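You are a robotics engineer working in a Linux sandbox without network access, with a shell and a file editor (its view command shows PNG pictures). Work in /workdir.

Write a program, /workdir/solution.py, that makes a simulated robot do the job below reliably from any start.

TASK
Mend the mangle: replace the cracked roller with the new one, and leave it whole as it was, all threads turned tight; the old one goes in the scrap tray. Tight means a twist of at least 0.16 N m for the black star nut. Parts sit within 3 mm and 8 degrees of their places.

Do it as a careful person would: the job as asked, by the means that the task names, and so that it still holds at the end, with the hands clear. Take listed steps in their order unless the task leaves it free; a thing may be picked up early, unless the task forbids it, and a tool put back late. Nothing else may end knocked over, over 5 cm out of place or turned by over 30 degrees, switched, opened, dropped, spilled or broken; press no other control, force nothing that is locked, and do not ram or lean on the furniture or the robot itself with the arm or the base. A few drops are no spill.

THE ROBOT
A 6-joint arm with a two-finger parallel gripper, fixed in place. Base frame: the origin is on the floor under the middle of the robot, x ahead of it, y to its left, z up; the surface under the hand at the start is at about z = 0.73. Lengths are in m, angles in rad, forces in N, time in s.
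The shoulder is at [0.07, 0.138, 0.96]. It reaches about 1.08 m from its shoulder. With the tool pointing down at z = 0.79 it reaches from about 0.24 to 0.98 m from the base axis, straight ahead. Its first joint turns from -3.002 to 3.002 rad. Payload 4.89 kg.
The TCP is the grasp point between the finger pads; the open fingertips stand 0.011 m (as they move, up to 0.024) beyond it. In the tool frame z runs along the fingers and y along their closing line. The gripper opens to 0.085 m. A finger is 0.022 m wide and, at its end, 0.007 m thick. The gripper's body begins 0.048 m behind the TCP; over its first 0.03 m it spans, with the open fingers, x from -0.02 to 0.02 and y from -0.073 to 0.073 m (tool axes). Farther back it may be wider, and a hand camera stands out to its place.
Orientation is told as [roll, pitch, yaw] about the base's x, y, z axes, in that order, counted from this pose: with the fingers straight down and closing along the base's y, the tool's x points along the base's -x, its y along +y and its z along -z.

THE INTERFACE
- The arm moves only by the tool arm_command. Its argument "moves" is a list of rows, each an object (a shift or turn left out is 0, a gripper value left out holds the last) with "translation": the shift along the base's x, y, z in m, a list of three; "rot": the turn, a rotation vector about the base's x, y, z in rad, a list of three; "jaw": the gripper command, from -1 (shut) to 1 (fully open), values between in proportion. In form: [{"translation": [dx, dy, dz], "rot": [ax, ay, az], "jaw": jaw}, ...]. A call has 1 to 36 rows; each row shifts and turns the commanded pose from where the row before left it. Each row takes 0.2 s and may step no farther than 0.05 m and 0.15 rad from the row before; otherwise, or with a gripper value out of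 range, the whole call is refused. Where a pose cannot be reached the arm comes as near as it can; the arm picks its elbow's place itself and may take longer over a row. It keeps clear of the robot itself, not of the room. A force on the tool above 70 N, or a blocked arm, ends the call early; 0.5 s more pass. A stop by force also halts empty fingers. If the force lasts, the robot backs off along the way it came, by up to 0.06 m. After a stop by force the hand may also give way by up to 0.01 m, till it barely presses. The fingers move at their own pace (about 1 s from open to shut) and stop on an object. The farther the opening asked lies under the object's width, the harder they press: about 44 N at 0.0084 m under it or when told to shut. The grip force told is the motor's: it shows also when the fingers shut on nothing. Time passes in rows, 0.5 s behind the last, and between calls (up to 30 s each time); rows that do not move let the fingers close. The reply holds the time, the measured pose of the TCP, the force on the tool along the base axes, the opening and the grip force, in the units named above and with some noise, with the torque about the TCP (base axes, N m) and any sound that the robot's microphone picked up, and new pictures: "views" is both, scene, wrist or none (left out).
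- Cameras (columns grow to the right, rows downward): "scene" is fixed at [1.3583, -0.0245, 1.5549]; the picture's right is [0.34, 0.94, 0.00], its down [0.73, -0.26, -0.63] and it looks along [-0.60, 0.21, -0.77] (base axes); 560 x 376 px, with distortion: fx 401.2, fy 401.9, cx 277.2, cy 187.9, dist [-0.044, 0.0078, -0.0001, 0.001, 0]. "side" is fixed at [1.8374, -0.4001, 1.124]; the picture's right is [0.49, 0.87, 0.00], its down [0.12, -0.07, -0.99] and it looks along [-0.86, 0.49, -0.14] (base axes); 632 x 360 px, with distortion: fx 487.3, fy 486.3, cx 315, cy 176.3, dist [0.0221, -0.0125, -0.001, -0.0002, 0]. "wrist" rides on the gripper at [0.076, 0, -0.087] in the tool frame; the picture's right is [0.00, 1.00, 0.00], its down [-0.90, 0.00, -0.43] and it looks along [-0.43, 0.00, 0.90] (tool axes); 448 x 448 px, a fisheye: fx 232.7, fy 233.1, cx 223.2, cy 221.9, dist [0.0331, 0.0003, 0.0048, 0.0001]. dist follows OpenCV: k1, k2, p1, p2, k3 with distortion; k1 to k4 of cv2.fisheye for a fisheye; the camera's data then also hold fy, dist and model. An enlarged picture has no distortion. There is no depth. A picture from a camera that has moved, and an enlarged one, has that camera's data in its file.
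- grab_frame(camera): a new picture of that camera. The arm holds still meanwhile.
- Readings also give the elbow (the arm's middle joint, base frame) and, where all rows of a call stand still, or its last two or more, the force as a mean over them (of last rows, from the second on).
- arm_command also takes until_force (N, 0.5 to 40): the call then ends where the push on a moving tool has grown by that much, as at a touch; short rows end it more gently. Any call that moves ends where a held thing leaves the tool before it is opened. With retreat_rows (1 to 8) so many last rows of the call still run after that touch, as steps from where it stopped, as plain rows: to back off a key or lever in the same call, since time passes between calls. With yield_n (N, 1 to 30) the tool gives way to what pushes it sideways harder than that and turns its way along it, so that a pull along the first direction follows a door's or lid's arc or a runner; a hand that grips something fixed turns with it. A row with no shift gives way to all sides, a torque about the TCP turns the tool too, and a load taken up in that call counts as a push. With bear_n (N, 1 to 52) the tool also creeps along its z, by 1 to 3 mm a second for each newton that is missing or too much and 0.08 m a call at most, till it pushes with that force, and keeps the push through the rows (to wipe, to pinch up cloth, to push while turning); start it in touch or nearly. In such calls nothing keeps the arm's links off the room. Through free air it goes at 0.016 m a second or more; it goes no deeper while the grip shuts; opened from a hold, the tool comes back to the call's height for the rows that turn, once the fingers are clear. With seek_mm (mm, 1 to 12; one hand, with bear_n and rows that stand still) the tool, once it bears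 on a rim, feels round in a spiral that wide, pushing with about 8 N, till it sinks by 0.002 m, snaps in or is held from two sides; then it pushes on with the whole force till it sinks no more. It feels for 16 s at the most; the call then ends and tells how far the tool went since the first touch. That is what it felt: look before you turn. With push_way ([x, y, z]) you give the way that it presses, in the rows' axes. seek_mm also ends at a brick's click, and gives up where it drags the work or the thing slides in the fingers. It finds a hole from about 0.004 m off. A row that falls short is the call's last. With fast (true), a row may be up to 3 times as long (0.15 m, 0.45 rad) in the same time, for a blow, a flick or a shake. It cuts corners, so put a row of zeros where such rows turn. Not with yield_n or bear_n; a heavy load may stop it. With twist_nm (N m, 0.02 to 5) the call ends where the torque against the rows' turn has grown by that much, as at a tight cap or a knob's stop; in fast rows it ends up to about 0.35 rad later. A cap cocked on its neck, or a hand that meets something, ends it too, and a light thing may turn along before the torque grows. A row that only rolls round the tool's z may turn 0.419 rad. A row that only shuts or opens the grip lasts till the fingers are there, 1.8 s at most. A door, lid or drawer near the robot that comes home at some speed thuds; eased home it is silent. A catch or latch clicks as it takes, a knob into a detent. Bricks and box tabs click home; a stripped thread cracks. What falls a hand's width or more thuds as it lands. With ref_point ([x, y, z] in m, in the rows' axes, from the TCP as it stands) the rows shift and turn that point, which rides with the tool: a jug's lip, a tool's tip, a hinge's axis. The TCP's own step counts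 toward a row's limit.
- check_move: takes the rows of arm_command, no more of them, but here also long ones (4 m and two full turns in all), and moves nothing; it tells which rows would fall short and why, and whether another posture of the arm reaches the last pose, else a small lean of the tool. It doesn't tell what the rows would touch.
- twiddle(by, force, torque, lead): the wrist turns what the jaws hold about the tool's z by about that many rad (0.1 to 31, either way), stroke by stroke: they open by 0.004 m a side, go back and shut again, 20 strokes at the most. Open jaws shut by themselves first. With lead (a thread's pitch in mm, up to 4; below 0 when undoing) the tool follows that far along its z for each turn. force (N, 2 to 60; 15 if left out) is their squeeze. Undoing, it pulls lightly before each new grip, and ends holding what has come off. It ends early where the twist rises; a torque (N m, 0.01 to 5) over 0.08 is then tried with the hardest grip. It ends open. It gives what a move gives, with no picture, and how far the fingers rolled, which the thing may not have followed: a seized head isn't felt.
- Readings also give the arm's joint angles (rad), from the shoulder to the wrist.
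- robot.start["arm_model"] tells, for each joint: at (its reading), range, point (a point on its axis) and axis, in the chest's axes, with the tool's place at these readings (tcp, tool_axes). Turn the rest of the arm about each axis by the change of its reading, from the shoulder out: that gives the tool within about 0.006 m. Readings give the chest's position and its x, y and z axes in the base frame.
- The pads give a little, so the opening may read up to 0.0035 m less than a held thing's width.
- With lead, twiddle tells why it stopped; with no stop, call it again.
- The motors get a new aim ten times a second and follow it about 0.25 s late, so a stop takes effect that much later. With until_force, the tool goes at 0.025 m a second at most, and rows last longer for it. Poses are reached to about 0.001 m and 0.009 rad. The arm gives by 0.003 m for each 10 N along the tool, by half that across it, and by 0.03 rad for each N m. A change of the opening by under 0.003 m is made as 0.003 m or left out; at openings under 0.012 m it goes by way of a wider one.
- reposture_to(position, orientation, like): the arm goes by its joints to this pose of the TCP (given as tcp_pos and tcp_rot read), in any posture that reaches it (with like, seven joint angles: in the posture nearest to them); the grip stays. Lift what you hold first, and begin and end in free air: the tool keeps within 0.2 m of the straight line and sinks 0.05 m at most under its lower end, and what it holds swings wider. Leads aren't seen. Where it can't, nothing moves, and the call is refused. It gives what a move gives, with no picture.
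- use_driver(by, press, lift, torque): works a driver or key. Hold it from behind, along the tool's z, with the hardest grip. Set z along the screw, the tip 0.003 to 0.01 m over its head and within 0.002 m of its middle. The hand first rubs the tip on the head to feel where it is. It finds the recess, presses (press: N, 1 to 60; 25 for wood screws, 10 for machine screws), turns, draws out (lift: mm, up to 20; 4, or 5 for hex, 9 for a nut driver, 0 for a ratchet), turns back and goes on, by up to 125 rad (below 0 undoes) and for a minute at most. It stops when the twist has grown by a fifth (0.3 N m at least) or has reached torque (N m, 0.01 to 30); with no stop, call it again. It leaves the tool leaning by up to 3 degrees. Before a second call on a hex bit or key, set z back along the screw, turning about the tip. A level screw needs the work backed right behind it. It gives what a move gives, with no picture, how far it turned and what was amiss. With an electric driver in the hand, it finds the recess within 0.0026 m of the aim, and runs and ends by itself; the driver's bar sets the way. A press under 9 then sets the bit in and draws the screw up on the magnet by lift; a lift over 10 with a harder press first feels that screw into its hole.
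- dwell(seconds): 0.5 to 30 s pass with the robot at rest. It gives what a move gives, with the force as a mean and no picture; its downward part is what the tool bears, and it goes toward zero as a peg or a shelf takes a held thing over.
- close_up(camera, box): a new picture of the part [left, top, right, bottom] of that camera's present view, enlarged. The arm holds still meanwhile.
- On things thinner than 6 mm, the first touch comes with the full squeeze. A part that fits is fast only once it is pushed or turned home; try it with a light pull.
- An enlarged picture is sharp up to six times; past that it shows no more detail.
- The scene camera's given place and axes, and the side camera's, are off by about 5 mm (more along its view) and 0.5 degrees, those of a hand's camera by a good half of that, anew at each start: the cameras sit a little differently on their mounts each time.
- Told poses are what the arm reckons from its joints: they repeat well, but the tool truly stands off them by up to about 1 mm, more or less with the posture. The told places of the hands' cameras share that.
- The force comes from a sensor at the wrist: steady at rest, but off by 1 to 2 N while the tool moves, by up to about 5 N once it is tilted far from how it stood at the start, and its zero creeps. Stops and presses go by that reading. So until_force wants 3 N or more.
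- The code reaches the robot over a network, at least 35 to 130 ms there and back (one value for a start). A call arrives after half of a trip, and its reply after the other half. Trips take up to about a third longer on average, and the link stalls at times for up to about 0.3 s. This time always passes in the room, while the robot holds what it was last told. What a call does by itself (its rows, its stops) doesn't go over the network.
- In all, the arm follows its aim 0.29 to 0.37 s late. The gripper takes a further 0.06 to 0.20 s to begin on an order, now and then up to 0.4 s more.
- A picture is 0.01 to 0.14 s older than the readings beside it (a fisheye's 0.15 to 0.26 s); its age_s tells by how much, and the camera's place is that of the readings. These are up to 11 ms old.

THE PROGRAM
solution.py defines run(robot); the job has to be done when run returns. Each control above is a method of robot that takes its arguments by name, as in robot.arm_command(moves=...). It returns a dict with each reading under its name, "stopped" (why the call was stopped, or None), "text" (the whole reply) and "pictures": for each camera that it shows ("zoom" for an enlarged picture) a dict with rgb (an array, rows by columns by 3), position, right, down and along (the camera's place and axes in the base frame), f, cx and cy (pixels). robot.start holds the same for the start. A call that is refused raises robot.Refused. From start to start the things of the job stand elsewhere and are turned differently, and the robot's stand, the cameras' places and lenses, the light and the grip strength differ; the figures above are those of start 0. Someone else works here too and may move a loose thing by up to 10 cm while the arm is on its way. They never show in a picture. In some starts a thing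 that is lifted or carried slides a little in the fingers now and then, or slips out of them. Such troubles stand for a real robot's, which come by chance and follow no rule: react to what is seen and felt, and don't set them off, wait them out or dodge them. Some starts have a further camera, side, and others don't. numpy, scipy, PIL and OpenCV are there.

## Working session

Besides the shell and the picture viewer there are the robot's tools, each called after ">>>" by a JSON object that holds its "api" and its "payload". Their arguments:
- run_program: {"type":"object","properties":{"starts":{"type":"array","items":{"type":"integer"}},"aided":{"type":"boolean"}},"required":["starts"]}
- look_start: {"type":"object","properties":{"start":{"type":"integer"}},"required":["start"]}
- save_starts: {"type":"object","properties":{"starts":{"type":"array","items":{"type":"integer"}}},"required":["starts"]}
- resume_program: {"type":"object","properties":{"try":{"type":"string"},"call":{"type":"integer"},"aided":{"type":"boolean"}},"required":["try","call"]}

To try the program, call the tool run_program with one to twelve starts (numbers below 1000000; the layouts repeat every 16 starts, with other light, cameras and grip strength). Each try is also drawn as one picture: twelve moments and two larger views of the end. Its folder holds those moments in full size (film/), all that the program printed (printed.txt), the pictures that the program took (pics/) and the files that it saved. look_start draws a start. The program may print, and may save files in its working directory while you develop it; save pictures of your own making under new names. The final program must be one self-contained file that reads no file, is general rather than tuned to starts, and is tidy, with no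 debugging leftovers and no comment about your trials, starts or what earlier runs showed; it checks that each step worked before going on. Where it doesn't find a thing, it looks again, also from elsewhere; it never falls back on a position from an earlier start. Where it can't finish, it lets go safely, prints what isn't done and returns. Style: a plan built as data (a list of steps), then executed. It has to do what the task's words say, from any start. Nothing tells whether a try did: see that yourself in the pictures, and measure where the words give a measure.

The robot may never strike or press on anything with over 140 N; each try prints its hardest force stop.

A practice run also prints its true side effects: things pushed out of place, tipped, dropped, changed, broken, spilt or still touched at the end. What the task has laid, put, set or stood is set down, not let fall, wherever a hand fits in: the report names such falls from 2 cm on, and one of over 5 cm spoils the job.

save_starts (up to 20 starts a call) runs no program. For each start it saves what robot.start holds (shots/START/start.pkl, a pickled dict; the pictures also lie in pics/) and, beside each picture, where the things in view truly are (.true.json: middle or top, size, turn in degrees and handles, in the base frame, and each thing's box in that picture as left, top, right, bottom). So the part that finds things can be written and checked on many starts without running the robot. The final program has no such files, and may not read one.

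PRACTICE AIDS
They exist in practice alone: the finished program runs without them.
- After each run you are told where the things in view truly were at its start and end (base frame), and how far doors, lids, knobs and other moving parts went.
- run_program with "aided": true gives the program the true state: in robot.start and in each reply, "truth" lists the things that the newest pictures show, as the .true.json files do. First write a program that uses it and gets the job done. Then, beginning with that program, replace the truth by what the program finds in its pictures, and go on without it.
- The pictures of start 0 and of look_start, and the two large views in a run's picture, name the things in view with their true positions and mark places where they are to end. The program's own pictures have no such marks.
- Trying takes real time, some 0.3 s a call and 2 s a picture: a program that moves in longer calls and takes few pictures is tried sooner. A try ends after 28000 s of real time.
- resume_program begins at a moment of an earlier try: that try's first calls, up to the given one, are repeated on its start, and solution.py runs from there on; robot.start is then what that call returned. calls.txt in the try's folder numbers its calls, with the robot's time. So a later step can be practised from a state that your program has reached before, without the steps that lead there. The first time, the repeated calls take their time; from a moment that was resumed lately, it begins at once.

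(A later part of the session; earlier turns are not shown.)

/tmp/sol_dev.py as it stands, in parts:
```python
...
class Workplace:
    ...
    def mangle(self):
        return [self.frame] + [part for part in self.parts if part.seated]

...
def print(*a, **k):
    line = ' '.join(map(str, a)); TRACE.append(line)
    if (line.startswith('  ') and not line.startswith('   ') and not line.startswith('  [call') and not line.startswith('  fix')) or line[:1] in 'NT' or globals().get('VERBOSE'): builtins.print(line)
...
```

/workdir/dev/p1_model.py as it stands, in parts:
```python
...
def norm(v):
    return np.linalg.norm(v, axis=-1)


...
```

>>> {"api": "run_program", "payload": {"starts": [200,201,202,203,204,205,206,207,208,209,210,211]}}

```text
start 200: the program ran to its end; ended at 1040 s after 571 calls; force stops 0; side effects: none; picture: runs/026_start200/film.png
truly, at the start (base frame, m): mangle middle [0.878, -0.037, 0.795], turned -28.0 degrees; new roller middle [0.855, 0.153, 0.757], turned -8.0 degrees; pressure block middle [0.774, 0.019, 0.813], turned -29.0 degrees; pressure block middle [0.941, -0.071, 0.812], turned -28.0 degrees; wooden spring bar middle [0.858, -0.025, 0.832], turned -29.0 degrees; black star nut middle [0.752, 0.031, 0.846], turned -28.0 degrees; black star nut middle [0.963, -0.083, 0.846], turned -28.0 degrees; cracked roller middle [0.858, -0.026, 0.79], turned -28.0 degrees; scrap tray top [0.547, 0.007, 0.734], turned 13.0 degrees
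truly, at the end (base frame, m): mangle middle [0.873, -0.033, 0.795], turned -28.0 degrees; new roller middle [0.853, -0.022, 0.79], turned -28.0 degrees; pressure block middle [0.769, 0.022, 0.812], turned -28.0 degrees; pressure block middle [0.937, -0.067, 0.812], turned -28.0 degrees; wooden spring bar middle [0.853, -0.023, 0.831], turned -28.0 degrees; black star nut middle [0.747, 0.034, 0.845], turned 62.0 degrees; black star nut middle [0.958, -0.079, 0.845], turned -117.0 degrees; cracked roller middle [0.548, 0.008, 0.749], turned -167.0 degrees; scrap tray top [0.547, 0.007, 0.734], turned 13.0 degrees; roller cradle middle [0.855, 0.153, 0.739], turned -8.0 degrees; scrap tray middle [0.547, 0.007, 0.745], turned 13.0 degrees; airer winch crank middle [0.68, 0.349, 1.155], turned to 0.0 degrees (shut 0.0, open 1440.0)
truly, parts that move: airer winch crank turns from 0 (shut) to 1440 (open) degrees: 0 at the start, 0 to 0 on the way, 0 at the end
look for the mangle
make sure of the mangle
survey the table
bring the mangle within reach
unscrew the first nut
lay the first nut aside
unscrew the second nut
lay the second nut aside
lay the spring bar aside
lay the first block aside
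lay the second block aside
put the cracked roller in the scrap tray
fit the new roller
fit the first block
fit the second block
fit the spring bar
set the first nut on its stud
screw the first nut down
set the second nut on its stud
screw the second nut down
make sure that both nuts are tight
look the mangle over
put the mangle back
withdraw the hand
The mangle is mended.

start 201: the program ran to its end; ended at 1815 s after 1311 calls; force stops 0; side effects: none; picture: runs/026_start201/film.png
truly, at the start (base frame, m): mangle middle [0.931, -0.038, 0.795], turned 15.0 degrees; new roller middle [0.95, 0.179, 0.757], turned 24.0 degrees; pressure block middle [0.817, -0.069, 0.813], turned 15.0 degrees; pressure block middle [1.001, -0.019, 0.812], turned 15.0 degrees; wooden spring bar middle [0.909, -0.043, 0.832], turned 15.0 degrees; black star nut middle [0.793, -0.075, 0.846], turned 15.0 degrees; black star nut middle [1.025, -0.012, 0.846], turned 15.0 degrees; cracked roller middle [0.909, -0.044, 0.79], turned 15.0 degrees; scrap tray top [0.594, 0.007, 0.734], turned 19.0 degrees; scrap tray middle [0.594, 0.007, 0.745], turned 19.0 degrees
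truly, at the end (base frame, m): mangle middle [0.929, -0.037, 0.795], turned 15.0 degrees; new roller middle [0.906, -0.043, 0.79], turned 15.0 degrees; pressure block middle [0.815, -0.068, 0.812], turned 16.0 degrees; pressure block middle [0.998, -0.018, 0.812], turned 15.0 degrees; wooden spring bar middle [0.907, -0.043, 0.831], turned 15.0 degrees; black star nut middle [0.791, -0.075, 0.845], turned 142.0 degrees; black star nut middle [1.023, -0.012, 0.845], turned 94.0 degrees; cracked roller middle [0.594, 0.005, 0.749], turned 19.0 degrees; scrap tray top [0.594, 0.007, 0.734], turned 19.0 degrees; scrap tray middle [0.594, 0.007, 0.745], turned 19.0 degrees; roller cradle middle [0.95, 0.179, 0.739], turned 24.0 degrees; airer winch crank middle [0.73, 0.349, 1.155], turned to 0.0 degrees (shut 0.0, open 1440.0)
truly, parts that move: airer winch crank turns from 0 (shut) to 1440 (open) degrees: 0 at the start, 0 to 0 on the way, 0 at the end
look for the mangle
make sure of the mangle
survey the table
bring the mangle within reach
unscrew the first nut
lay the first nut aside
unscrew the second nut
lay the second nut aside
lay the spring bar aside
lay the first block aside
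lay the second block aside
put the cracked roller in the scrap tray
fit the new roller
fit the first block
fit the second block
fit the spring bar
set the first nut on its stud
screw the first nut down
set the second nut on its stud
screw the second nut down
make sure that both nuts are tight
look the mangle over
put the mangle back
withdraw the hand
The mangle is mended.

start 202: the program ran to its end; ended at 955 s after 511 calls; force stops 0; side effects: none; picture: runs/026_start202/film.png
truly, at the start (base frame, m): mangle middle [0.364, -0.558, 0.795], turned -156.0 degrees; new roller middle [0.577, -0.63, 0.757], turned -155.0 degrees; pressure block middle [0.471, -0.511, 0.813], turned -156.0 degrees; pressure block middle [0.297, -0.586, 0.812], turned -156.0 degrees; wooden spring bar middle [0.385, -0.549, 0.832], turned -157.0 degrees; black star nut middle [0.494, -0.501, 0.846], turned -156.0 degrees; black star nut middle [0.274, -0.596, 0.846], turned -156.0 degrees; cracked roller middle [0.384, -0.548, 0.79], turned -156.0 degrees; scrap tray top [0.706, -0.292, 0.734], turned -131.0 degrees
truly, at the end (base frame, m): mangle middle [0.364, -0.557, 0.795], turned -157.0 degrees; new roller middle [0.385, -0.549, 0.79], turned -157.0 degrees; pressure block middle [0.472, -0.51, 0.812], turned -157.0 degrees; pressure block middle [0.297, -0.586, 0.812], turned -156.0 degrees; wooden spring bar middle [0.384, -0.548, 0.831], turned -157.0 degrees; black star nut middle [0.494, -0.501, 0.845], turned -2.0 degrees; black star nut middle [0.274, -0.596, 0.845], turned 30.0 degrees; cracked roller middle [0.705, -0.293, 0.749], turned -131.0 degrees; scrap tray top [0.706, -0.292, 0.734], turned -131.0 degrees; roller cradle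 middle [0.577, -0.63, 0.739], turned -155.0 degrees
truly, parts that move: airer winch crank turns from 0 (shut) to 1440 (open) degrees: 0 at the start, 0 to 0 on the way, 0 at the end
look for the mangle
make sure of the mangle
survey the table
bring the mangle within reach
unscrew the first nut
lay the first nut aside
unscrew the second nut
lay the second nut aside
lay the spring bar aside
lay the first block aside
lay the second block aside
put the cracked roller in the scrap tray
fit the new roller
fit the first block
fit the second block
fit the spring bar
set the first nut on its stud
screw the first nut down
set the second nut on its stud
screw the second nut down
make sure that both nuts are tight
look the mangle over
put the mangle back
withdraw the hand
The mangle is mended.

start 203: the program ran to its end; ended at 1065 s after 639 calls; force stops 0; side effects: none; picture: runs/026_start203/film.png
truly, at the start (base frame, m): mangle middle [0.906, 0.028, 0.795], turned -17.0 degrees; new roller middle [0.872, 0.242, 0.757], turned 3.0 degrees; pressure block middle [0.794, 0.063, 0.813], turned -17.0 degrees; pressure block middle [0.975, 0.007, 0.812], turned -17.0 degrees; wooden spring bar middle [0.885, 0.036, 0.832], turned -17.0 degrees; black star nut middle [0.77, 0.07, 0.846], turned -17.0 degrees; black star nut middle [0.999, 0.0, 0.846], turned -17.0 degrees; cracked roller middle [0.884, 0.035, 0.79], turned -17.0 degrees; scrap tray top [0.539, 0.098, 0.734], turned -7.0 degrees; scrap tray middle [0.539, 0.098, 0.745], turned -7.0 degrees; airer winch crank middle [0.68, 0.399, 1.155], turned to 0.0 degrees (shut 0.0, open 1440.0)
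truly, at the end (base frame, m): mangle middle [0.904, 0.029, 0.795], turned -17.0 degrees; new roller middle [0.882, 0.035, 0.79], turned -17.0 degrees; pressure block middle [0.791, 0.064, 0.812], turned -17.0 degrees; pressure block middle [0.974, 0.008, 0.812], turned -17.0 degrees; wooden spring bar middle [0.882, 0.036, 0.831], turned -17.0 degrees; black star nut middle [0.768, 0.071, 0.845], turned 143.0 degrees; black star nut middle [0.997, 0.001, 0.845], turned -128.0 degrees; cracked roller middle [0.54, 0.098, 0.749], turned -7.0 degrees; scrap tray top [0.539, 0.098, 0.734], turned -7.0 degrees; roller cradle middle [0.872, 0.242, 0.739], turned 3.0 degrees; scrap tray middle [0.539, 0.098, 0.745], turned -7.0 degrees; airer winch crank middle [0.68, 0.399, 1.155], turned to 0.0 degrees (shut 0.0, open 1440.0)
truly, parts that move: airer winch crank turns from 0 (shut) to 1440 (open) degrees: 0 at the start, 0 to 0 on the way, 0 at the end
look for the mangle
make sure of the mangle
survey the table
bring the mangle within reach
unscrew the first nut
lay the first nut aside
unscrew the second nut
lay the second nut aside
lay the spring bar aside
lay the first block aside
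lay the second block aside
put the cracked roller in the scrap tray
fit the new roller
fit the first block
fit the second block
fit the spring bar
set the first nut on its stud
screw the first nut down
set the second nut on its stud
screw the second nut down
make sure that both nuts are tight
look the mangle over
put the mangle back
withdraw the hand
The mangle is mended.

start 204: the program ran to its end; ended at 1040 s after 570 calls; force stops 0; side effects: none; picture: runs/026_start204/film.png
truly, at the start (base frame, m): mangle middle [0.9, -0.066, 0.795], turned -13.0 degrees; new roller middle [0.912, 0.18, 0.757], turned 9.0 degrees; pressure block middle [0.785, -0.04, 0.813], turned -13.0 degrees; pressure block middle [0.97, -0.082, 0.812], turned -13.0 degrees; wooden spring bar middle [0.878, -0.06, 0.832], turned -13.0 degrees; black star nut middle [0.761, -0.035, 0.846], turned -13.0 degrees; black star nut middle [0.995, -0.088, 0.846], turned -13.0 degrees; cracked roller middle [0.878, -0.062, 0.79], turned -13.0 degrees; scrap tray top [0.542, 0.025, 0.734], turned -20.0 degrees
truly, at the end (base frame, m): mangle middle [0.899, -0.066, 0.795], turned -13.0 degrees; new roller middle [0.876, -0.061, 0.79], turned -13.0 degrees; pressure block middle [0.784, -0.04, 0.812], turned -12.0 degrees; pressure block middle [0.97, -0.081, 0.812], turned -12.0 degrees; wooden spring bar middle [0.876, -0.06, 0.831], turned -12.0 degrees; black star nut middle [0.76, -0.034, 0.845], turned 97.0 degrees; black star nut middle [0.994, -0.087, 0.845], turned -125.0 degrees; cracked roller middle [0.542, 0.026, 0.749], turned -20.0 degrees; scrap tray top [0.542, 0.025, 0.734], turned -20.0 degrees; scrap tray middle [0.542, 0.025, 0.745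], turned -20.0 degrees; roller cradle middle [0.912, 0.181, 0.739], turned 9.0 degrees; airer winch crank middle [0.68, 0.349, 1.155], turned to 0.0 degrees (shut 0.0, open 1440.0)
truly, parts that move: airer winch crank turns from 0 (shut) to 1440 (open) degrees: 0 at the start, 0 to 0 on the way, 0 at the end
look for the mangle
make sure of the mangle
survey the table
bring the mangle within reach
unscrew the first nut
lay the first nut aside
unscrew the second nut
lay the second nut aside
lay the spring bar aside
lay the first block aside
lay the second block aside
put the cracked roller in the scrap tray
fit the new roller
fit the first block
fit the second block
fit the spring bar
set the first nut on its stud
screw the first nut down
set the second nut on its stud
screw the second nut down
make sure that both nuts are tight
look the mangle over
put the mangle back
withdraw the hand
The mangle is mended.

start 205: the program ran to its end; ended at 938 s after 512 calls; force stops 0; side effects: none; picture: runs/026_start205/film.png
truly, at the start (base frame, m): mangle middle [0.72, 0.411, 0.795], turned 1.0 degrees; new roller middle [0.661, 0.692, 0.757], turned 10.0 degrees; pressure block middle [0.602, 0.408, 0.813], turned 1.0 degrees; pressure block middle [0.792, 0.412, 0.812], turned 1.0 degrees; wooden spring bar middle [0.697, 0.411, 0.832], turned 1.0 degrees; black star nut middle [0.577, 0.408, 0.846], turned 1.0 degrees; black star nut middle [0.817, 0.413, 0.846], turned 1.0 degrees; cracked roller middle [0.697, 0.41, 0.79], turned 1.0 degrees; scrap tray top [0.31, 0.526, 0.734], turned -21.0 degrees; scrap tray middle [0.31, 0.526, 0.745], turned -21.0 degrees; airer winch crank middle [0.43, 0.849, 1.155], turned to 0.0 degrees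 (shut 0.0, open 1440.0)
truly, at the end (base frame, m): mangle middle [0.72, 0.411, 0.795], turned 1.0 degrees; new roller middle [0.697, 0.409, 0.79], turned 1.0 degrees; pressure block middle [0.603, 0.408, 0.812], turned 1.0 degrees; pressure block middle [0.793, 0.413, 0.812], turned 1.0 degrees; wooden spring bar middle [0.697, 0.41, 0.831], turned 1.0 degrees; black star nut middle [0.577, 0.408, 0.845], turned -98.0 degrees; black star nut middle [0.817, 0.413, 0.845], turned 56.0 degrees; cracked roller middle [0.311, 0.526, 0.749], turned 159.0 degrees; scrap tray top [0.31, 0.526, 0.734], turned -21.0 degrees; roller cradle middle [0.661, 0.692, 0.739], turned 10.0 degrees; scrap tray middle [0.31, 0.526, 0.745], turned -21.0 degrees
truly, parts that move: airer winch crank turns from 0 (shut) to 1440 (open) degrees: 0 at the start, 0 to 0 on the way, 0 at the end
look for the mangle
make sure of the mangle
survey the table
bring the mangle within reach
unscrew the first nut
lay the first nut aside
unscrew the second nut
lay the second nut aside
lay the spring bar aside
lay the first block aside
lay the second block aside
  the arm was stopped (stopped in row 14: the held thing left the tool; the commanded pose is now the measured one)
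  the second block has slipped out
put the cracked roller in the scrap tray
fit the new roller
fit the first block
fit the second block
fit the spring bar
set the first nut on its stud
screw the first nut down
set the second nut on its stud
screw the second nut down
make sure that both nuts are tight
look the mangle over
put the mangle back
withdraw the hand
The mangle is mended.

start 206: the program ran to its end; ended at 926 s after 509 calls; force stops 0; side effects: none; picture: runs/026_start206/film.png
truly, at the start (base frame, m): mangle middle [0.476, -0.637, 0.795], turned -74.0 degrees; new roller middle [0.678, -0.54, 0.757], turned -82.0 degrees; pressure block middle [0.442, -0.524, 0.813], turned -74.0 degrees; pressure block middle [0.496, -0.706, 0.812], turned -74.0 degrees; wooden spring bar middle [0.47, -0.615, 0.832], turned -74.0 degrees; black star nut middle [0.435, -0.5, 0.846], turned -74.0 degrees; black star nut middle [0.503, -0.73, 0.846], turned -74.0 degrees; cracked roller middle [0.469, -0.615, 0.79], turned -74.0 degrees; scrap tray top [0.553, -0.214, 0.734], turned -105.0 degrees
truly, at the end (base frame, m): mangle middle [0.475, -0.637, 0.795], turned -74.0 degrees; new roller middle [0.47, -0.615, 0.79], turned -74.0 degrees; pressure block middle [0.442, -0.525, 0.812], turned -74.0 degrees; pressure block middle [0.496, -0.707, 0.812], turned -74.0 degrees; wooden spring bar middle [0.469, -0.615, 0.831], turned -73.0 degrees; black star nut middle [0.435, -0.5, 0.845], turned 84.0 degrees; black star nut middle [0.503, -0.73, 0.845], turned 166.0 degrees; cracked roller middle [0.553, -0.215, 0.749], turned -105.0 degrees; scrap tray top [0.553, -0.214, 0.734], turned -105.0 degrees; roller cradle middle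 [0.678, -0.54, 0.739], turned -82.0 degrees; scrap tray middle [0.553, -0.214, 0.745], turned -105.0 degrees
truly, parts that move: airer winch crank turns from 0 (shut) to 1440 (open) degrees: 0 at the start, 0 to 0 on the way, 0 at the end
look for the mangle
make sure of the mangle
survey the table
bring the mangle within reach
unscrew the first nut
lay the first nut aside
unscrew the second nut
lay the second nut aside
lay the spring bar aside
lay the first block aside
lay the second block aside
put the cracked roller in the scrap tray
fit the new roller
fit the first block
fit the second block
fit the spring bar
set the first nut on its stud
screw the first nut down
set the second nut on its stud
screw the second nut down
make sure that both nuts are tight
look the mangle over
put the mangle back
withdraw the hand
The mangle is mended.

start 207: the program ran to its end; ended at 960 s after 538 calls; force stops 0; side effects: none; picture: runs/026_start207/film.png
truly, at the start (base frame, m): mangle middle [0.452, -0.589, 0.795], turned -86.0 degrees; new roller middle [0.666, -0.452, 0.757], turned -98.0 degrees; pressure block middle [0.444, -0.472, 0.813], turned -86.0 degrees; pressure block middle [0.457, -0.661, 0.812], turned -86.0 degrees; wooden spring bar middle [0.451, -0.566, 0.832], turned -86.0 degrees; black star nut middle [0.442, -0.447, 0.846], turned -86.0 degrees; black star nut middle [0.458, -0.686, 0.846], turned -86.0 degrees; cracked roller middle [0.45, -0.566, 0.79], turned -86.0 degrees; scrap tray top [0.552, -0.102, 0.734], turned -74.0 degrees; airer winch crank middle [0.849, -0.23, 1.155], turned to 0.0 degrees (shut 0.0, open 1440.0); scrap tray middle [0.552, -0.102, 0.745], turned -74.0 degrees
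truly, at the end (base frame, m): mangle middle [0.452, -0.589, 0.795], turned -86.0 degrees; new roller middle [0.451, -0.567, 0.79], turned -86.0 degrees; pressure block middle [0.444, -0.472, 0.812], turned -86.0 degrees; pressure block middle [0.457, -0.662, 0.812], turned -86.0 degrees; wooden spring bar middle [0.45, -0.566, 0.831], turned -86.0 degrees; black star nut middle [0.442, -0.447, 0.845], turned 83.0 degrees; black star nut middle [0.458, -0.686, 0.845], turned 150.0 degrees; cracked roller middle [0.552, -0.1, 0.749], turned -74.0 degrees; scrap tray top [0.552, -0.102, 0.734], turned -74.0 degrees; roller cradle middle [0.667, -0.452, 0.739], turned -98.0 degrees
truly, parts that move: airer winch crank turns from 0 (shut) to 1440 (open) degrees: 0 at the start, 0 to 0 on the way, 0 at the end
look for the mangle
make sure of the mangle
survey the table
bring the mangle within reach
unscrew the first nut
lay the first nut aside
unscrew the second nut
lay the second nut aside
lay the spring bar aside
lay the first block aside
lay the second block aside
put the cracked roller in the scrap tray
fit the new roller
fit the first block
fit the second block
fit the spring bar
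set the first nut on its stud
screw the first nut down
set the second nut on its stud
screw the second nut down
make sure that both nuts are tight
look the mangle over
put the mangle back
withdraw the hand
The mangle is mended.

start 208: the program ran to its end; ended at 925 s after 520 calls; force stops 0; side effects: none; picture: runs/026_start208/film.png
truly, at the start (base frame, m): mangle middle [0.951, 0.149, 0.795], turned 20.0 degrees; new roller middle [0.885, 0.344, 0.757], turned 6.0 degrees; pressure block middle [0.84, 0.11, 0.813], turned 20.0 degrees; pressure block middle [1.019, 0.173, 0.812], turned 20.0 degrees; wooden spring bar middle [0.93, 0.142, 0.832], turned 20.0 degrees; black star nut middle [0.817, 0.101, 0.846], turned 20.0 degrees; black star nut middle [1.043, 0.181, 0.846], turned 20.0 degrees; cracked roller middle [0.93, 0.141, 0.79], turned 20.0 degrees; scrap tray top [0.557, 0.166, 0.734], turned 3.0 degrees; scrap tray middle [0.557, 0.166, 0.745], turned 3.0 degrees; airer winch crank middle [0.68, 0.499, 1.155], turned to 0.0 degrees (shut 0.0, open 1440.0)
truly, at the end (base frame, m): mangle middle [0.946, 0.147, 0.795], turned 19.0 degrees; new roller middle [0.925, 0.14, 0.79], turned 19.0 degrees; pressure block middle [0.835, 0.109, 0.812], turned 19.0 degrees; pressure block middle [1.015, 0.171, 0.812], turned 20.0 degrees; wooden spring bar middle [0.925, 0.14, 0.831], turned 20.0 degrees; black star nut middle [0.812, 0.1, 0.845], turned -139.0 degrees; black star nut middle [1.038, 0.179, 0.845], turned 72.0 degrees; cracked roller middle [0.557, 0.165, 0.749], turned 3.0 degrees; scrap tray top [0.557, 0.166, 0.734], turned 3.0 degrees; roller cradle middle [0.885, 0.343, 0.739], turned 6.0 degrees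; scrap tray middle [0.557, 0.166, 0.745], turned 3.0 degrees; airer winch crank middle [0.68, 0.499, 1.155], turned to 0.0 degrees (shut 0.0, open 1440.0)
truly, parts that move: airer winch crank turns from 0 (shut) to 1440 (open) degrees: 0 at the start, 0 to 0 on the way, 0 at the end
look for the mangle
make sure of the mangle
survey the table
bring the mangle within reach
unscrew the first nut
lay the first nut aside
unscrew the second nut
lay the second nut aside
lay the spring bar aside
lay the first block aside
lay the second block aside
put the cracked roller in the scrap tray
fit the new roller
fit the first block
fit the second block
fit the spring bar
set the first nut on its stud
screw the first nut down
set the second nut on its stud
screw the second nut down
make sure that both nuts are tight
look the mangle over
put the mangle back
withdraw the hand
The mangle is mended.

start 209: the program ran to its end; ended at 836 s after 454 calls; force stops 0; side effects: none; picture: runs/026_start209/film.png
truly, at the start (base frame, m): mangle middle [0.441, -0.433, 0.795], turned -173.0 degrees; new roller middle [0.658, -0.511, 0.757], turned -136.0 degrees; pressure block middle [0.557, -0.418, 0.813], turned -173.0 degrees; pressure block middle [0.369, -0.442, 0.812], turned -173.0 degrees; wooden spring bar middle [0.463, -0.431, 0.832], turned -173.0 degrees; black star nut middle [0.582, -0.415, 0.846], turned -173.0 degrees; black star nut middle [0.344, -0.445, 0.846], turned -173.0 degrees; cracked roller middle [0.463, -0.43, 0.79], turned -173.0 degrees; scrap tray top [0.8, -0.183, 0.734], turned -142.0 degrees
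truly, at the end (base frame, m): mangle middle [0.441, -0.433, 0.795], turned -173.0 degrees; new roller middle [0.464, -0.429, 0.79], turned -173.0 degrees; pressure block middle [0.558, -0.419, 0.813], turned -173.0 degrees; pressure block middle [0.369, -0.442, 0.812], turned -173.0 degrees; wooden spring bar middle [0.463, -0.43, 0.832], turned -173.0 degrees; black star nut middle [0.582, -0.415, 0.846], turned -84.0 degrees; black star nut middle [0.344, -0.445, 0.846], turned -171.0 degrees; cracked roller middle [0.799, -0.184, 0.749], turned -142.0 degrees; scrap tray top [0.8, -0.183, 0.734], turned -142.0 degrees; roller cradle middle [0.658, -0.511, 0.739], turned -136.0 degrees
truly, parts that move: airer winch crank turns from 0 (shut) to 1440 (open) degrees: 0 at the start, 0 to 0 on the way, 0 at the end
look for the mangle
make sure of the mangle
survey the table
bring the mangle within reach
unscrew the first nut
lay the first nut aside
unscrew the second nut
lay the second nut aside
lay the spring bar aside
lay the first block aside
lay the second block aside
put the cracked roller in the scrap tray
fit the new roller
fit the first block
fit the second block
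fit the spring bar
set the first nut on its stud
screw the first nut down
set the second nut on its stud
screw the second nut down
make sure that both nuts are tight
look the mangle over
put the mangle back
withdraw the hand
The mangle is mended.

start 210: the program ran to its end; ended at 1155 s after 564 calls; force stops 0; side effects: none; picture: runs/026_start210/film.png
truly, at the start (base frame, m): mangle middle [0.758, 0.091, 0.795], turned -54.0 degrees; new roller middle [0.812, 0.298, 0.757], turned -65.0 degrees; pressure block middle [0.69, 0.187, 0.813], turned -54.0 degrees; pressure block middle [0.8, 0.032, 0.812], turned -54.0 degrees; wooden spring bar middle [0.746, 0.11, 0.832], turned -54.0 degrees; black star nut middle [0.676, 0.207, 0.846], turned -54.0 degrees; black star nut middle [0.815, 0.012, 0.846], turned -54.0 degrees; cracked roller middle [0.745, 0.109, 0.79], turned -54.0 degrees; scrap tray top [0.459, 0.462, 0.734], turned -27.0 degrees; airer winch crank middle [0.763, 0.579, 1.155], turned to 0.0 degrees (shut 0.0, open 1440.0); scrap tray middle [0.459, 0.462, 0.745], turned -27.0 degrees
truly, at the end (base frame, m): mangle middle [0.758, 0.091, 0.795], turned -54.0 degrees; new roller middle [0.746, 0.11, 0.79], turned -54.0 degrees; pressure block middle [0.69, 0.187, 0.812], turned -54.0 degrees; pressure block middle [0.801, 0.032, 0.812], turned -54.0 degrees; wooden spring bar middle [0.745, 0.109, 0.831], turned -54.0 degrees; black star nut middle [0.676, 0.207, 0.845], turned 43.0 degrees; black star nut middle [0.815, 0.012, 0.845], turned 151.0 degrees; cracked roller middle [0.46, 0.462, 0.749], turned -27.0 degrees; scrap tray top [0.459, 0.462, 0.734], turned -27.0 degrees; roller cradle middle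 [0.812, 0.298, 0.739], turned -65.0 degrees
truly, parts that move: airer winch crank turns from 0 (shut) to 1440 (open) degrees: 0 at the start, 0 to 0 on the way, 0 at the end
look for the mangle
make sure of the mangle
survey the table
bring the mangle within reach
unscrew the first nut
lay the first nut aside
unscrew the second nut
lay the second nut aside
lay the spring bar aside
lay the first block aside
lay the second block aside
  the second block has slipped out
put the cracked roller in the scrap tray
fit the new roller
fit the first block
fit the second block
fit the spring bar
set the first nut on its stud
screw the first nut down
set the second nut on its stud
screw the second nut down
make sure that both nuts are tight
look the mangle over
put the mangle back
withdraw the hand
The mangle is mended.

start 211: the program ran to its end; ended at 1000 s after 620 calls; force stops 0; side effects: none; picture: runs/026_start211/film.png
truly, at the start (base frame, m): mangle middle [0.966, 0.053, 0.795], turned 10.0 degrees; new roller middle [0.913, 0.235, 0.757], turned -10.0 degrees; pressure block middle [0.85, 0.033, 0.813], turned 10.0 degrees; pressure block middle [1.038, 0.065, 0.812], turned 10.0 degrees; wooden spring bar middle [0.944, 0.05, 0.832], turned 10.0 degrees; black star nut middle [0.826, 0.029, 0.846], turned 10.0 degrees; black star nut middle [1.062, 0.069, 0.846], turned 10.0 degrees; cracked roller middle [0.944, 0.049, 0.79], turned 10.0 degrees; scrap tray top [0.565, 0.095, 0.734], turned 4.0 degrees; airer winch crank middle [0.68, 0.399, 1.155], turned to 0.0 degrees (shut 0.0, open 1440.0); scrap tray middle [0.565, 0.095, 0.745], turned 4.0 degrees
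truly, at the end (base frame, m): mangle middle [0.963, 0.053, 0.795], turned 10.0 degrees; new roller middle [0.941, 0.048, 0.79], turned 10.0 degrees; pressure block middle [0.848, 0.033, 0.812], turned 10.0 degrees; pressure block middle [1.034, 0.065, 0.812], turned 10.0 degrees; wooden spring bar middle [0.941, 0.049, 0.831], turned 10.0 degrees; black star nut middle [0.823, 0.028, 0.845], turned -124.0 degrees; black star nut middle [1.059, 0.069, 0.845], turned 108.0 degrees; cracked roller middle [0.565, 0.095, 0.749], turned 4.0 degrees; scrap tray top [0.565, 0.095, 0.734], turned 4.0 degrees; roller cradle middle [0.913, 0.235, 0.739], turned -10.0 degrees; scrap tray middle [0.565, 0.095, 0.745], turned 4.0 degrees; airer winch crank middle [0.68, 0.399, 1.155], turned to 0.0 degrees (shut 0.0, open 1440.0); mangle leaflet middle [0.882, 0.443, 0.863], turned -1.0 degrees
truly, parts that move: airer winch crank turns from 0 (shut) to 1440 (open) degrees: 0 at the start, 0 to 0 on the way, 0 at the end
look for the mangle
make sure of the mangle
survey the table
bring the mangle within reach
unscrew the first nut
lay the first nut aside
unscrew the second nut
lay the second nut aside
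lay the spring bar aside
lay the first block aside
lay the second block aside
put the cracked roller in the scrap tray
fit the new roller
fit the first block
fit the second block
fit the spring bar
set the first nut on its stud
screw the first nut down
set the second nut on its stud
screw the second nut down
make sure that both nuts are tight
look the mangle over
put the mangle back
withdraw the hand
The mangle is mended.
```

```bash
cd /workdir && ls runs/026_start201 && sed -n 1,5p runs/026_start201/calls.txt | cut -c1-300 && sed -n 400,420p runs/026_start201/calls.txt | cut -c1-250
cat > /tmp/chk.py <<'E'
import numpy as np
# end: mangle(x,y,yaw), roller, block, block, bar, nut, nut ; start: mangle, old roller, block, block, bar, nut, nut
D={
200:([(.878,-.037,-28),(.858,-.026,.79),(.774,.019,.813),(.941,-.071,.812),(.858,-.025,.832),(.752,.031,.846),(.963,-.083,.846)],[(.873,-.033,-28),(.853,-.022,.79),(.769,.022,.812),(.937,-.067,.812),(.853,-.023,.831),(.747,.034,.845),(.958,-.079,.845)]),
201:([(.931,-.038,15),(.909,-.044,.79),(.817,-.069,.813),(1.001,-.019,.812),(.909,-.043,.832),(.793,-.075,.846),(1.025,-.012,.846)],[(.929,-.037,15),(.906,-.043,.79),(.815,-.068,.812),(.998,-.018,.812),(.907,-.043,.831),(.791,-.075,.845),(1.023,-.012,.845)]),
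202:([(.364,-.558,-156),(.384,-.548,.79),(.471,-.511,.813),(.297,-.586,.812),(.385,-.549,.832),(.494,-.501,.846),(.274,-.596,.846)],[(.364,-.557,-157),(.385,-.549,.79),(.472,-.51,.812),(.297,-.586,.812),(.384,-.548,.831),(.494,-.501,.845),(.274,-.596,.845)]),
203:([(.906,.028,-17),(.884,.035,.79),(.794,.063,.813),(.975,.007,.812),(.885,.036,.832),(.77,.07,.846),(.999,0,.846)],[(.904,.029,-17),(.882,.035,.79),(.791,.064,.812),(.974,.008,.812),(.882,.036,.831),(.768,.071,.845),(.997,.001,.845)]),
204:([(.9,-.066,-13),(.878,-.062,.79),(.785,-.04,.813),(.97,-.082,.812),(.878,-.06,.832),(.761,-.035,.846),(.995,-.088,.846)],[(.899,-.066,-13),(.876,-.061,.79),(.784,-.04,.812),(.97,-.081,.812),(.876,-.06,.831),(.76,-.034,.845),(.994,-.087,.845)]),
205:([(.72,.411,1),(.697,.41,.79),(.602,.408,.813),(.792,.412,.812),(.697,.411,.832),(.577,.408,.846),(.817,.413,.846)],[(.72,.411,1),(.697,.409,.79),(.603,.408,.812),(.793,.413,.812),(.697,.41,.831),(.577,.408,.845),(.817,.413,.845)]),
206:([(.476,-.637,-74),(.469,-.615,.79),(.442,-.524,.813),(.496,-.706,.812),(.47,-.615,.832),(.435,-.5,.846),(.503,-.73,.846)],[(.475,-.637,-74),(.47,-.615,.79),(.442,-.525,.812),(.496,-.707,.812),(.469,-.615,.831),(.435,-.5,.845),(.503,-.73,.845)]),
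207:([(.452,-.589,-86),(.45,-.566,.79),(.444,-.472,.813),(.457,-.661,.812),(.451,-.566,.832),(.442,-.447,.846),(.458,-.686,.846)],[(.452,-.589,-86),(.451,-.567,.79),(.444,-.472,.812),(.457,-.662,.812),(.45,-.566,.831),(.442,-.447,.845),(.458,-.686,.845)]),
208:([(.951,.149,20),(.93,.141,.79),(.84,.11,.813),(1.019,.173,.812),(.93,.142,.832),(.817,.101,.846),(1.043,.181,.846)],[(.946,.147,19),(.925,.14,.79),(.835,.109,.812),(1.015,.171,.812),(.925,.14,.831),(.812,.1,.845),(1.038,.179,.845)]),
209:([(.441,-.433,-173),(.463,-.43,.79),(.557,-.418,.813),(.369,-.442,.812),(.463,-.431,.832),(.582,-.415,.846),(.344,-.445,.846)],[(.441,-.433,-173),(.464,-.429,.79),(.558,-.419,.813),(.369,-.442,.812),(.463,-.43,.832),(.582,-.415,.846),(.344,-.445,.846)]),
210:([(.758,.091,-54),(.745,.109,.79),(.69,.187,.813),(.8,.032,.812),(.746,.11,.832),(.676,.207,.846),(.815,.012,.846)],[(.758,.091,-54),(.746,.11,.79),(.69,.187,.812),(.801,.032,.812),(.745,.109,.831),(.676,.207,.845),(.815,.012,.845)]),
211:([(.966,.053,10),(.944,.049,.79),(.85,.033,.813),(1.038,.065,.812),(.944,.05,.832),(.826,.029,.846),(1.062,.069,.846)],[(.963,.053,10),(.941,.048,.79),(.848,.033,.812),(1.034,.065,.812),(.941,.049,.831),(.823,.028,.845),(1.059,.069,.845)]),
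}
def rel(L):
    x,y,a=L[0];a=np.radians(a);R=np.array([[np.cos(a),np.sin(a),0],[-np.sin(a),np.cos(a),0],[0,0,1]])
    return np.array([R@(np.array(p)-[x,y,0]) for p in L[1:]])
for k,(s,e) in D.items(): print(k,np.round(np.linalg.norm(rel(s)-rel(e),axis=1)*1e3,1))
E
python /tmp/chk.py
```

```text
calls.txt
film
film.png
pics
printed.txt
solution.py
1 11.3 s arm_command
2 13.0 s arm_command
3 14.0 s arm_command
4 20.1 s arm_command
5 21.1 s arm_command
400 733.4 s arm_command
401 734.3 s arm_command
402 735.3 s arm_command
403 736.2 s arm_command
404 737.1 s arm_command
405 738.1 s arm_command
406 739.0 s arm_command
407 740.0 s arm_command
408 740.9 s arm_command
409 741.9 s arm_command
410 742.8 s arm_command
411 743.8 s arm_command
412 744.7 s arm_command
413 745.6 s arm_command
414 746.6 s arm_command
415 747.5 s arm_command
416 748.5 s arm_command
417 749.4 s arm_command
418 750.3 s arm_command
419 751.3 s arm_command
420 752.2 s arm_command
200 [0.  1.4 1.  2.2 1.4 1. ]
201 [1.  1.  1.  1.4 1.4 1.4]
202 [1.8 2.1 2.2 1.6 1.9 2.8]
203 [1.  1.4 1.  1.7 1.  1. ]
204 [1.4 1.  1.4 1.4 1.4 1.4]
205 [1.  1.4 1.4 1.4 1.  1. ]
206 [2.  1.7 1.4 1.  1.4 1.4]
207 [1.4 1.  1.  1.4 1.  1. ]
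208 [0.6 1.5 1.3 1.1 1.9 2. ]
209 [1.4 1.4 0.  1.  0.  0. ]
210 [1.4 1.  1.  1.7 1.  1. ]
211 [1.  1.4 1.  1.4 1.4 1. ]
```

View /workdir/runs/026_start201/film.png

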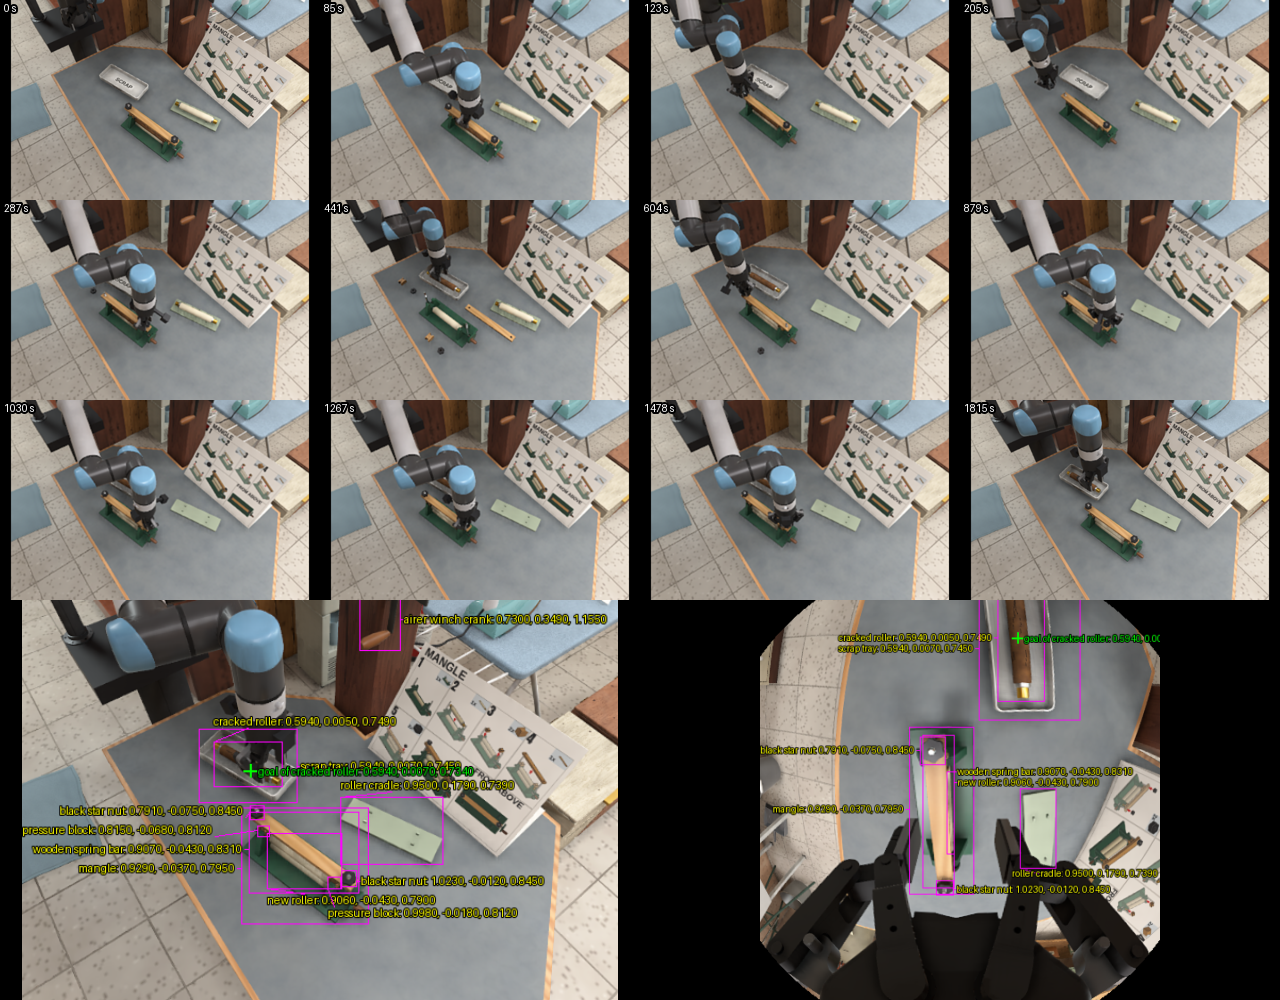

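View /workdir/runs/026_start210/film.png

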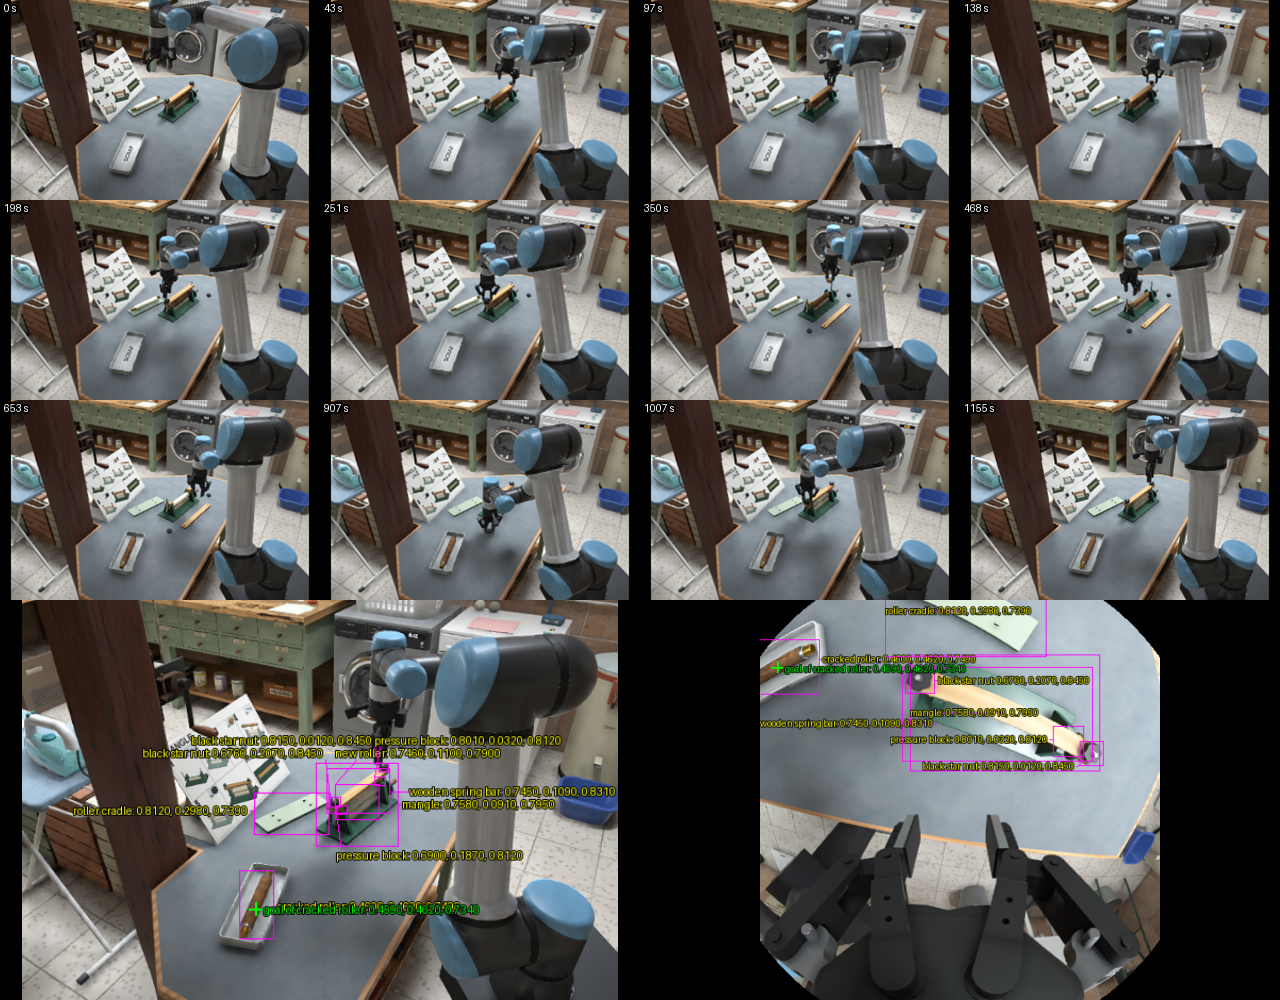

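```bash
cd /workdir && cmp solution.py runs/026_start201/solution.py && echo same && grep -n "def even_up\|def holds\|def draw_up\|def tighten\|^HOLDS\|^STEADY\|^TIGHT\|^SNUG\|turns back more easily\|is mended" solution.py && awk '/def draw_up/,/def inspect|def look_over|def check/' solution.py | head -150; tail -60 solution.py
```

```text
same
1045:SNUG, FIRM = 0.15, 0.5  # N m: the twist at which a nut has come down, and that to which it is drawn up
1046:HOLDS, STEADY = 0.27, 0.21  # N m that a tight nut withstands backward, for a moment or for several steps
1515:    def draw_up(self, nut):
1529:    def holds(self):
1543:    def tighten(self, nut):
1566:    def even_up(self):
1579:        print('  both nuts are drawn up, but one turns back more easily than the other')
1720:    print('The mangle is mended.')
    def draw_up(self, nut):
        """Turns the held nut in short steps till it takes the twist FIRM or the fingers slip on it; tells how far it gave."""
        arm, turned, gave, most = self.arm, 0.0, 0.0, 0.0
        while arm.twist < FIRM and (most < HOLDS or turned < gave + 0.7):
            if arm.spin > SPIN - 0.1:
                self.regrip(nut, -1.0)
            step = np.interp(arm.twist, (0.25, 0.45), (0.06, 0.03))
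            if turned > 12 or not arm.roll(arm.spin + step):
                raise Trouble(f'the {nut.name} does not get tight')
            turned += step
            if arm.twist > most + 0.03 or arm.twist < HOLDS / 2:
                most, gave = arm.twist, turned
        return gave

    def holds(self):
        """Whether the held nut withstands a try to turn it back."""
        twists = [0.0] * 4
        for _ in range(20):
            self.arm.roll(self.arm.spin - 0.012)
            twists.append(-self.arm.twist)
            if twists[-1] > HOLDS or np.mean(twists[-4:]) > STEADY:
                return True
        return False

    def doubt_nuts(self):
        for nut in self.nuts:
            nut.tight = False

    def tighten(self, nut):
        """Draws a nut up, tries it backward and draws it up again. Where it gives, the other nut is no longer sure."""
        arm = self.arm
        if self.held is not nut:
            self.grasp(nut, 0)
        elif abs(arm.spin) > 1.5:
            self.regrip(nut, 0)
        gave = self.draw_up(nut)
        holds = self.holds()
        if not holds:
            arm.roll(arm.spin - 0.6)
        if max(gave, self.draw_up(nut)) > 0.4:
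            self.doubt_nuts()
        self.release()
        arm.rise()
        nut.pose, nut.tight = nut.pose.at_height(TABLE + nut.seat.p[2]), holds

    def slacken(self, nut):
        self.grasp(nut, 1.5)
        self.arm.roll(-1.5, PITCH)
        self.release()
        self.arm.rise()

    def even_up(self):
        """Tightening one nut can ease the other: takes them in turn till both hold. Failing that, begins anew with the weaker."""
        for anew in range(4):
            order = sorted(self.nuts, key=lambda nut: nut.tight)
            if anew:
                for nut in order:
                    self.slacken(nut)
                self.doubt_nuts()
            for nut in order * 2 + order[:1]:
                if not nut.tight:
                    self.tighten(nut)
            if all(nut.tight for nut in self.nuts):
                return
        print('  both nuts are drawn up, but one turns back more easily than the other')

    # ------------------------------------------------------------ the whole mangle

    def stand_for_mangle(self, home, margin, reach):
        """The free pose nearest to home that the mangle can be carried to, with both nuts within reach."""
        now, clearance = self.frame.pose, self.room(self.known(*self.mangle()))
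        outline = np.array([(x, y, 0) for x in np.linspace(-0.134, 0.134, 10) for y in both(0.054)]
                           + [(x, 0, 0) for x in (-0.19, -0.14, 0.14, 0.19)])
        places = level_grid(home.p, 0.3, 0.01).reshape(-1, 1, 2)
        least, choices = min(clearance(now(outline)).min(), 0.015), []
        for swivel in np.radians(np.arange(-60, 61, 10)):
            change = wrap(home.yaw + swivel - now.yaw, np.pi)
            rooms = [clearance(share * (places - now.p[:2]) + Pose.flat(now.p, now.yaw + share * change)(outline)[:, :2]).min(1)
                     for share in np.linspace(0, 1, 7)[1:]]
            studs = places + np.outer(both(STUD_X), turn((now.yaw + change) * Z)[:2, 0])
            cost = (norm(places[:, 0] - home.p[:2]) + 0.1 * abs(swivel) + 4 * np.maximum(margin - rooms[-1], 0)
                    + 100 * (np.min(rooms, 0) < least) + 100 * (radius_of(studs).max(1) > reach))
            choices.append((-cost.min(), Pose.flat([*places[cost.argmin(), 0], TABLE], now.yaw + change)))
        merit, pose = best(choices)
        if merit < -100:
            raise Trouble('there is no free way for the mangle')
        return pose

    def shift_mangle(self, margin, reach):
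        """Carries the whole mangle by its bar, just clear of the table, and notes its way home."""
        arm, frame = self.arm, self.frame
        self.grasp(self.bar, 0, 0.005 * Z)
        home = frame.pose * self.way_home
        goal = self.stand_for_mangle(home, margin, reach)
        self.held, start = None, arm.aim
        try:
            arm.go(start + 0.013 * Z, step=0.003)
            arm.send(arm.rows([goal * frame.pose.inv() * start + 0.013 * Z], 0.012, 0.06))
            reached = (arm.hand * start.inv() * frame.pose).at_height(TABLE)
            self.put(frame, Pose.flat(reached.p, arm.hand.yaw - start.yaw + frame.pose.yaw))
            arm.send(arm.rows([arm.aim.at_height(start.p[2] - 0.001)], 0.003))
            arm.jaws(0.05)
            arm.rise()
            self.find(frame, lambda: within_reach(arm.aim.at_height(0.93)))
        finally:
            self.way_home = frame.pose.inv() * home
        if frame.off(frame.pose, goal) > 0.015:
            raise Trouble('the mangle has not arrived')

    def draw_near(self):
        if max(radius_of(self.frame.pose(nut.seat.p)) for nut in self.nuts) > 0.885:
            self.shift_mangle(0.04, 0.86)

    def put_back(self):
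        if self.frame.off(self.way_home, Pose()) > 0.015:
            self.shift_mangle(0.005, np.inf)

    def inspect(self):
            self.mind_grip()
        except Trouble as trouble:
            print(f'  {trouble}')
        if not self.held:
            self.arm.jaws(0.05)
        self.arm.rise()
        if self.held and afresh:
            self.lay_aside(self.held)


PLAN = [
    ('look for the mangle', Job.take_hints),
    ('make sure of the mangle', Job.find_mangle),
    ('survey the table', Job.survey),
    ('bring the mangle within reach', Job.draw_near),
    ('unscrew the {}', Job.unscrew, 'first nut'),
    ('lay the {} aside', Job.lay_aside, 'first nut'),
    ('unscrew the {}', Job.unscrew, 'second nut'),
    ('lay the {} aside', Job.lay_aside, 'second nut'),
    ('lay the {} aside', Job.lay_aside, 'spring bar'),
    ('lay the {} aside', Job.lay_aside, 'first block'),
    ('lay the {} aside', Job.lay_aside, 'second block'),
    ('put the {} in the scrap tray', Job.scrap, 'cracked roller'),
    ('fit the {}', Job.install, 'new roller'),
    ('fit the {}', Job.install, 'first block'),
    ('fit the {}', Job.install, 'second block'),
    ('fit the {}', Job.install, 'spring bar'),
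    ('set the {} on its stud', Job.install, 'first nut'),
    ('screw the {} down', Job.screw_down, 'first nut'),
    ('set the {} on its stud', Job.install, 'second nut'),
    ('screw the {} down', Job.screw_down, 'second nut'),
    ('make sure that both nuts are tight', Job.even_up),
    ('look the mangle over', Job.inspect),
    ('put the mangle back', Job.put_back),
    ('withdraw the hand', Job.withdraw),
]


def attempt(job, step, names, tries=8):
    for number in range(tries):
        try:
            if number:
                job.recover(afresh=number % 2 == 0)
            step(job, *(job.things[name] for name in names))
            return True
        except Exception as trouble:
            print(f'  {trouble}')
    return False


def run(robot):
    job = Job(robot)
    for number, (words, step, *names) in enumerate(PLAN):
        print(words.format(*names))
        if not attempt(job, step, names):
            attempt(job, lambda job: job.recover(afresh=True), (), 1)
            attempt(job, Job.withdraw, (), 2)
            print('Not done: ' + '; '.join(words.format(*names) for words, _, *names in PLAN[number:]))
            return
    print('The mangle is mended.')
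```

```bash
cd /workdir && for s in 200 201 202 203 204 205 206 207 208 209 210 211; do echo "$s: $(grep -c '^  ' runs/026_start$s/printed.txt) remarks; $(tail -1 runs/026_start$s/printed.txt)"; done; grep -n -i "truth\|aided\|start [0-9]\|run 0\|debug\|todo" solution.py | head
```

```text
200: 0 remarks; The mangle is mended.
201: 0 remarks; The mangle is mended.
202: 0 remarks; The mangle is mended.
203: 0 remarks; The mangle is mended.
204: 0 remarks; The mangle is mended.
205: 2 remarks; The mangle is mended.
206: 0 remarks; The mangle is mended.
207: 0 remarks; The mangle is mended.
208: 0 remarks; The mangle is mended.
209: 0 remarks; The mangle is mended.
210: 1 remarks; The mangle is mended.
211: 0 remarks; The mangle is mended.
```

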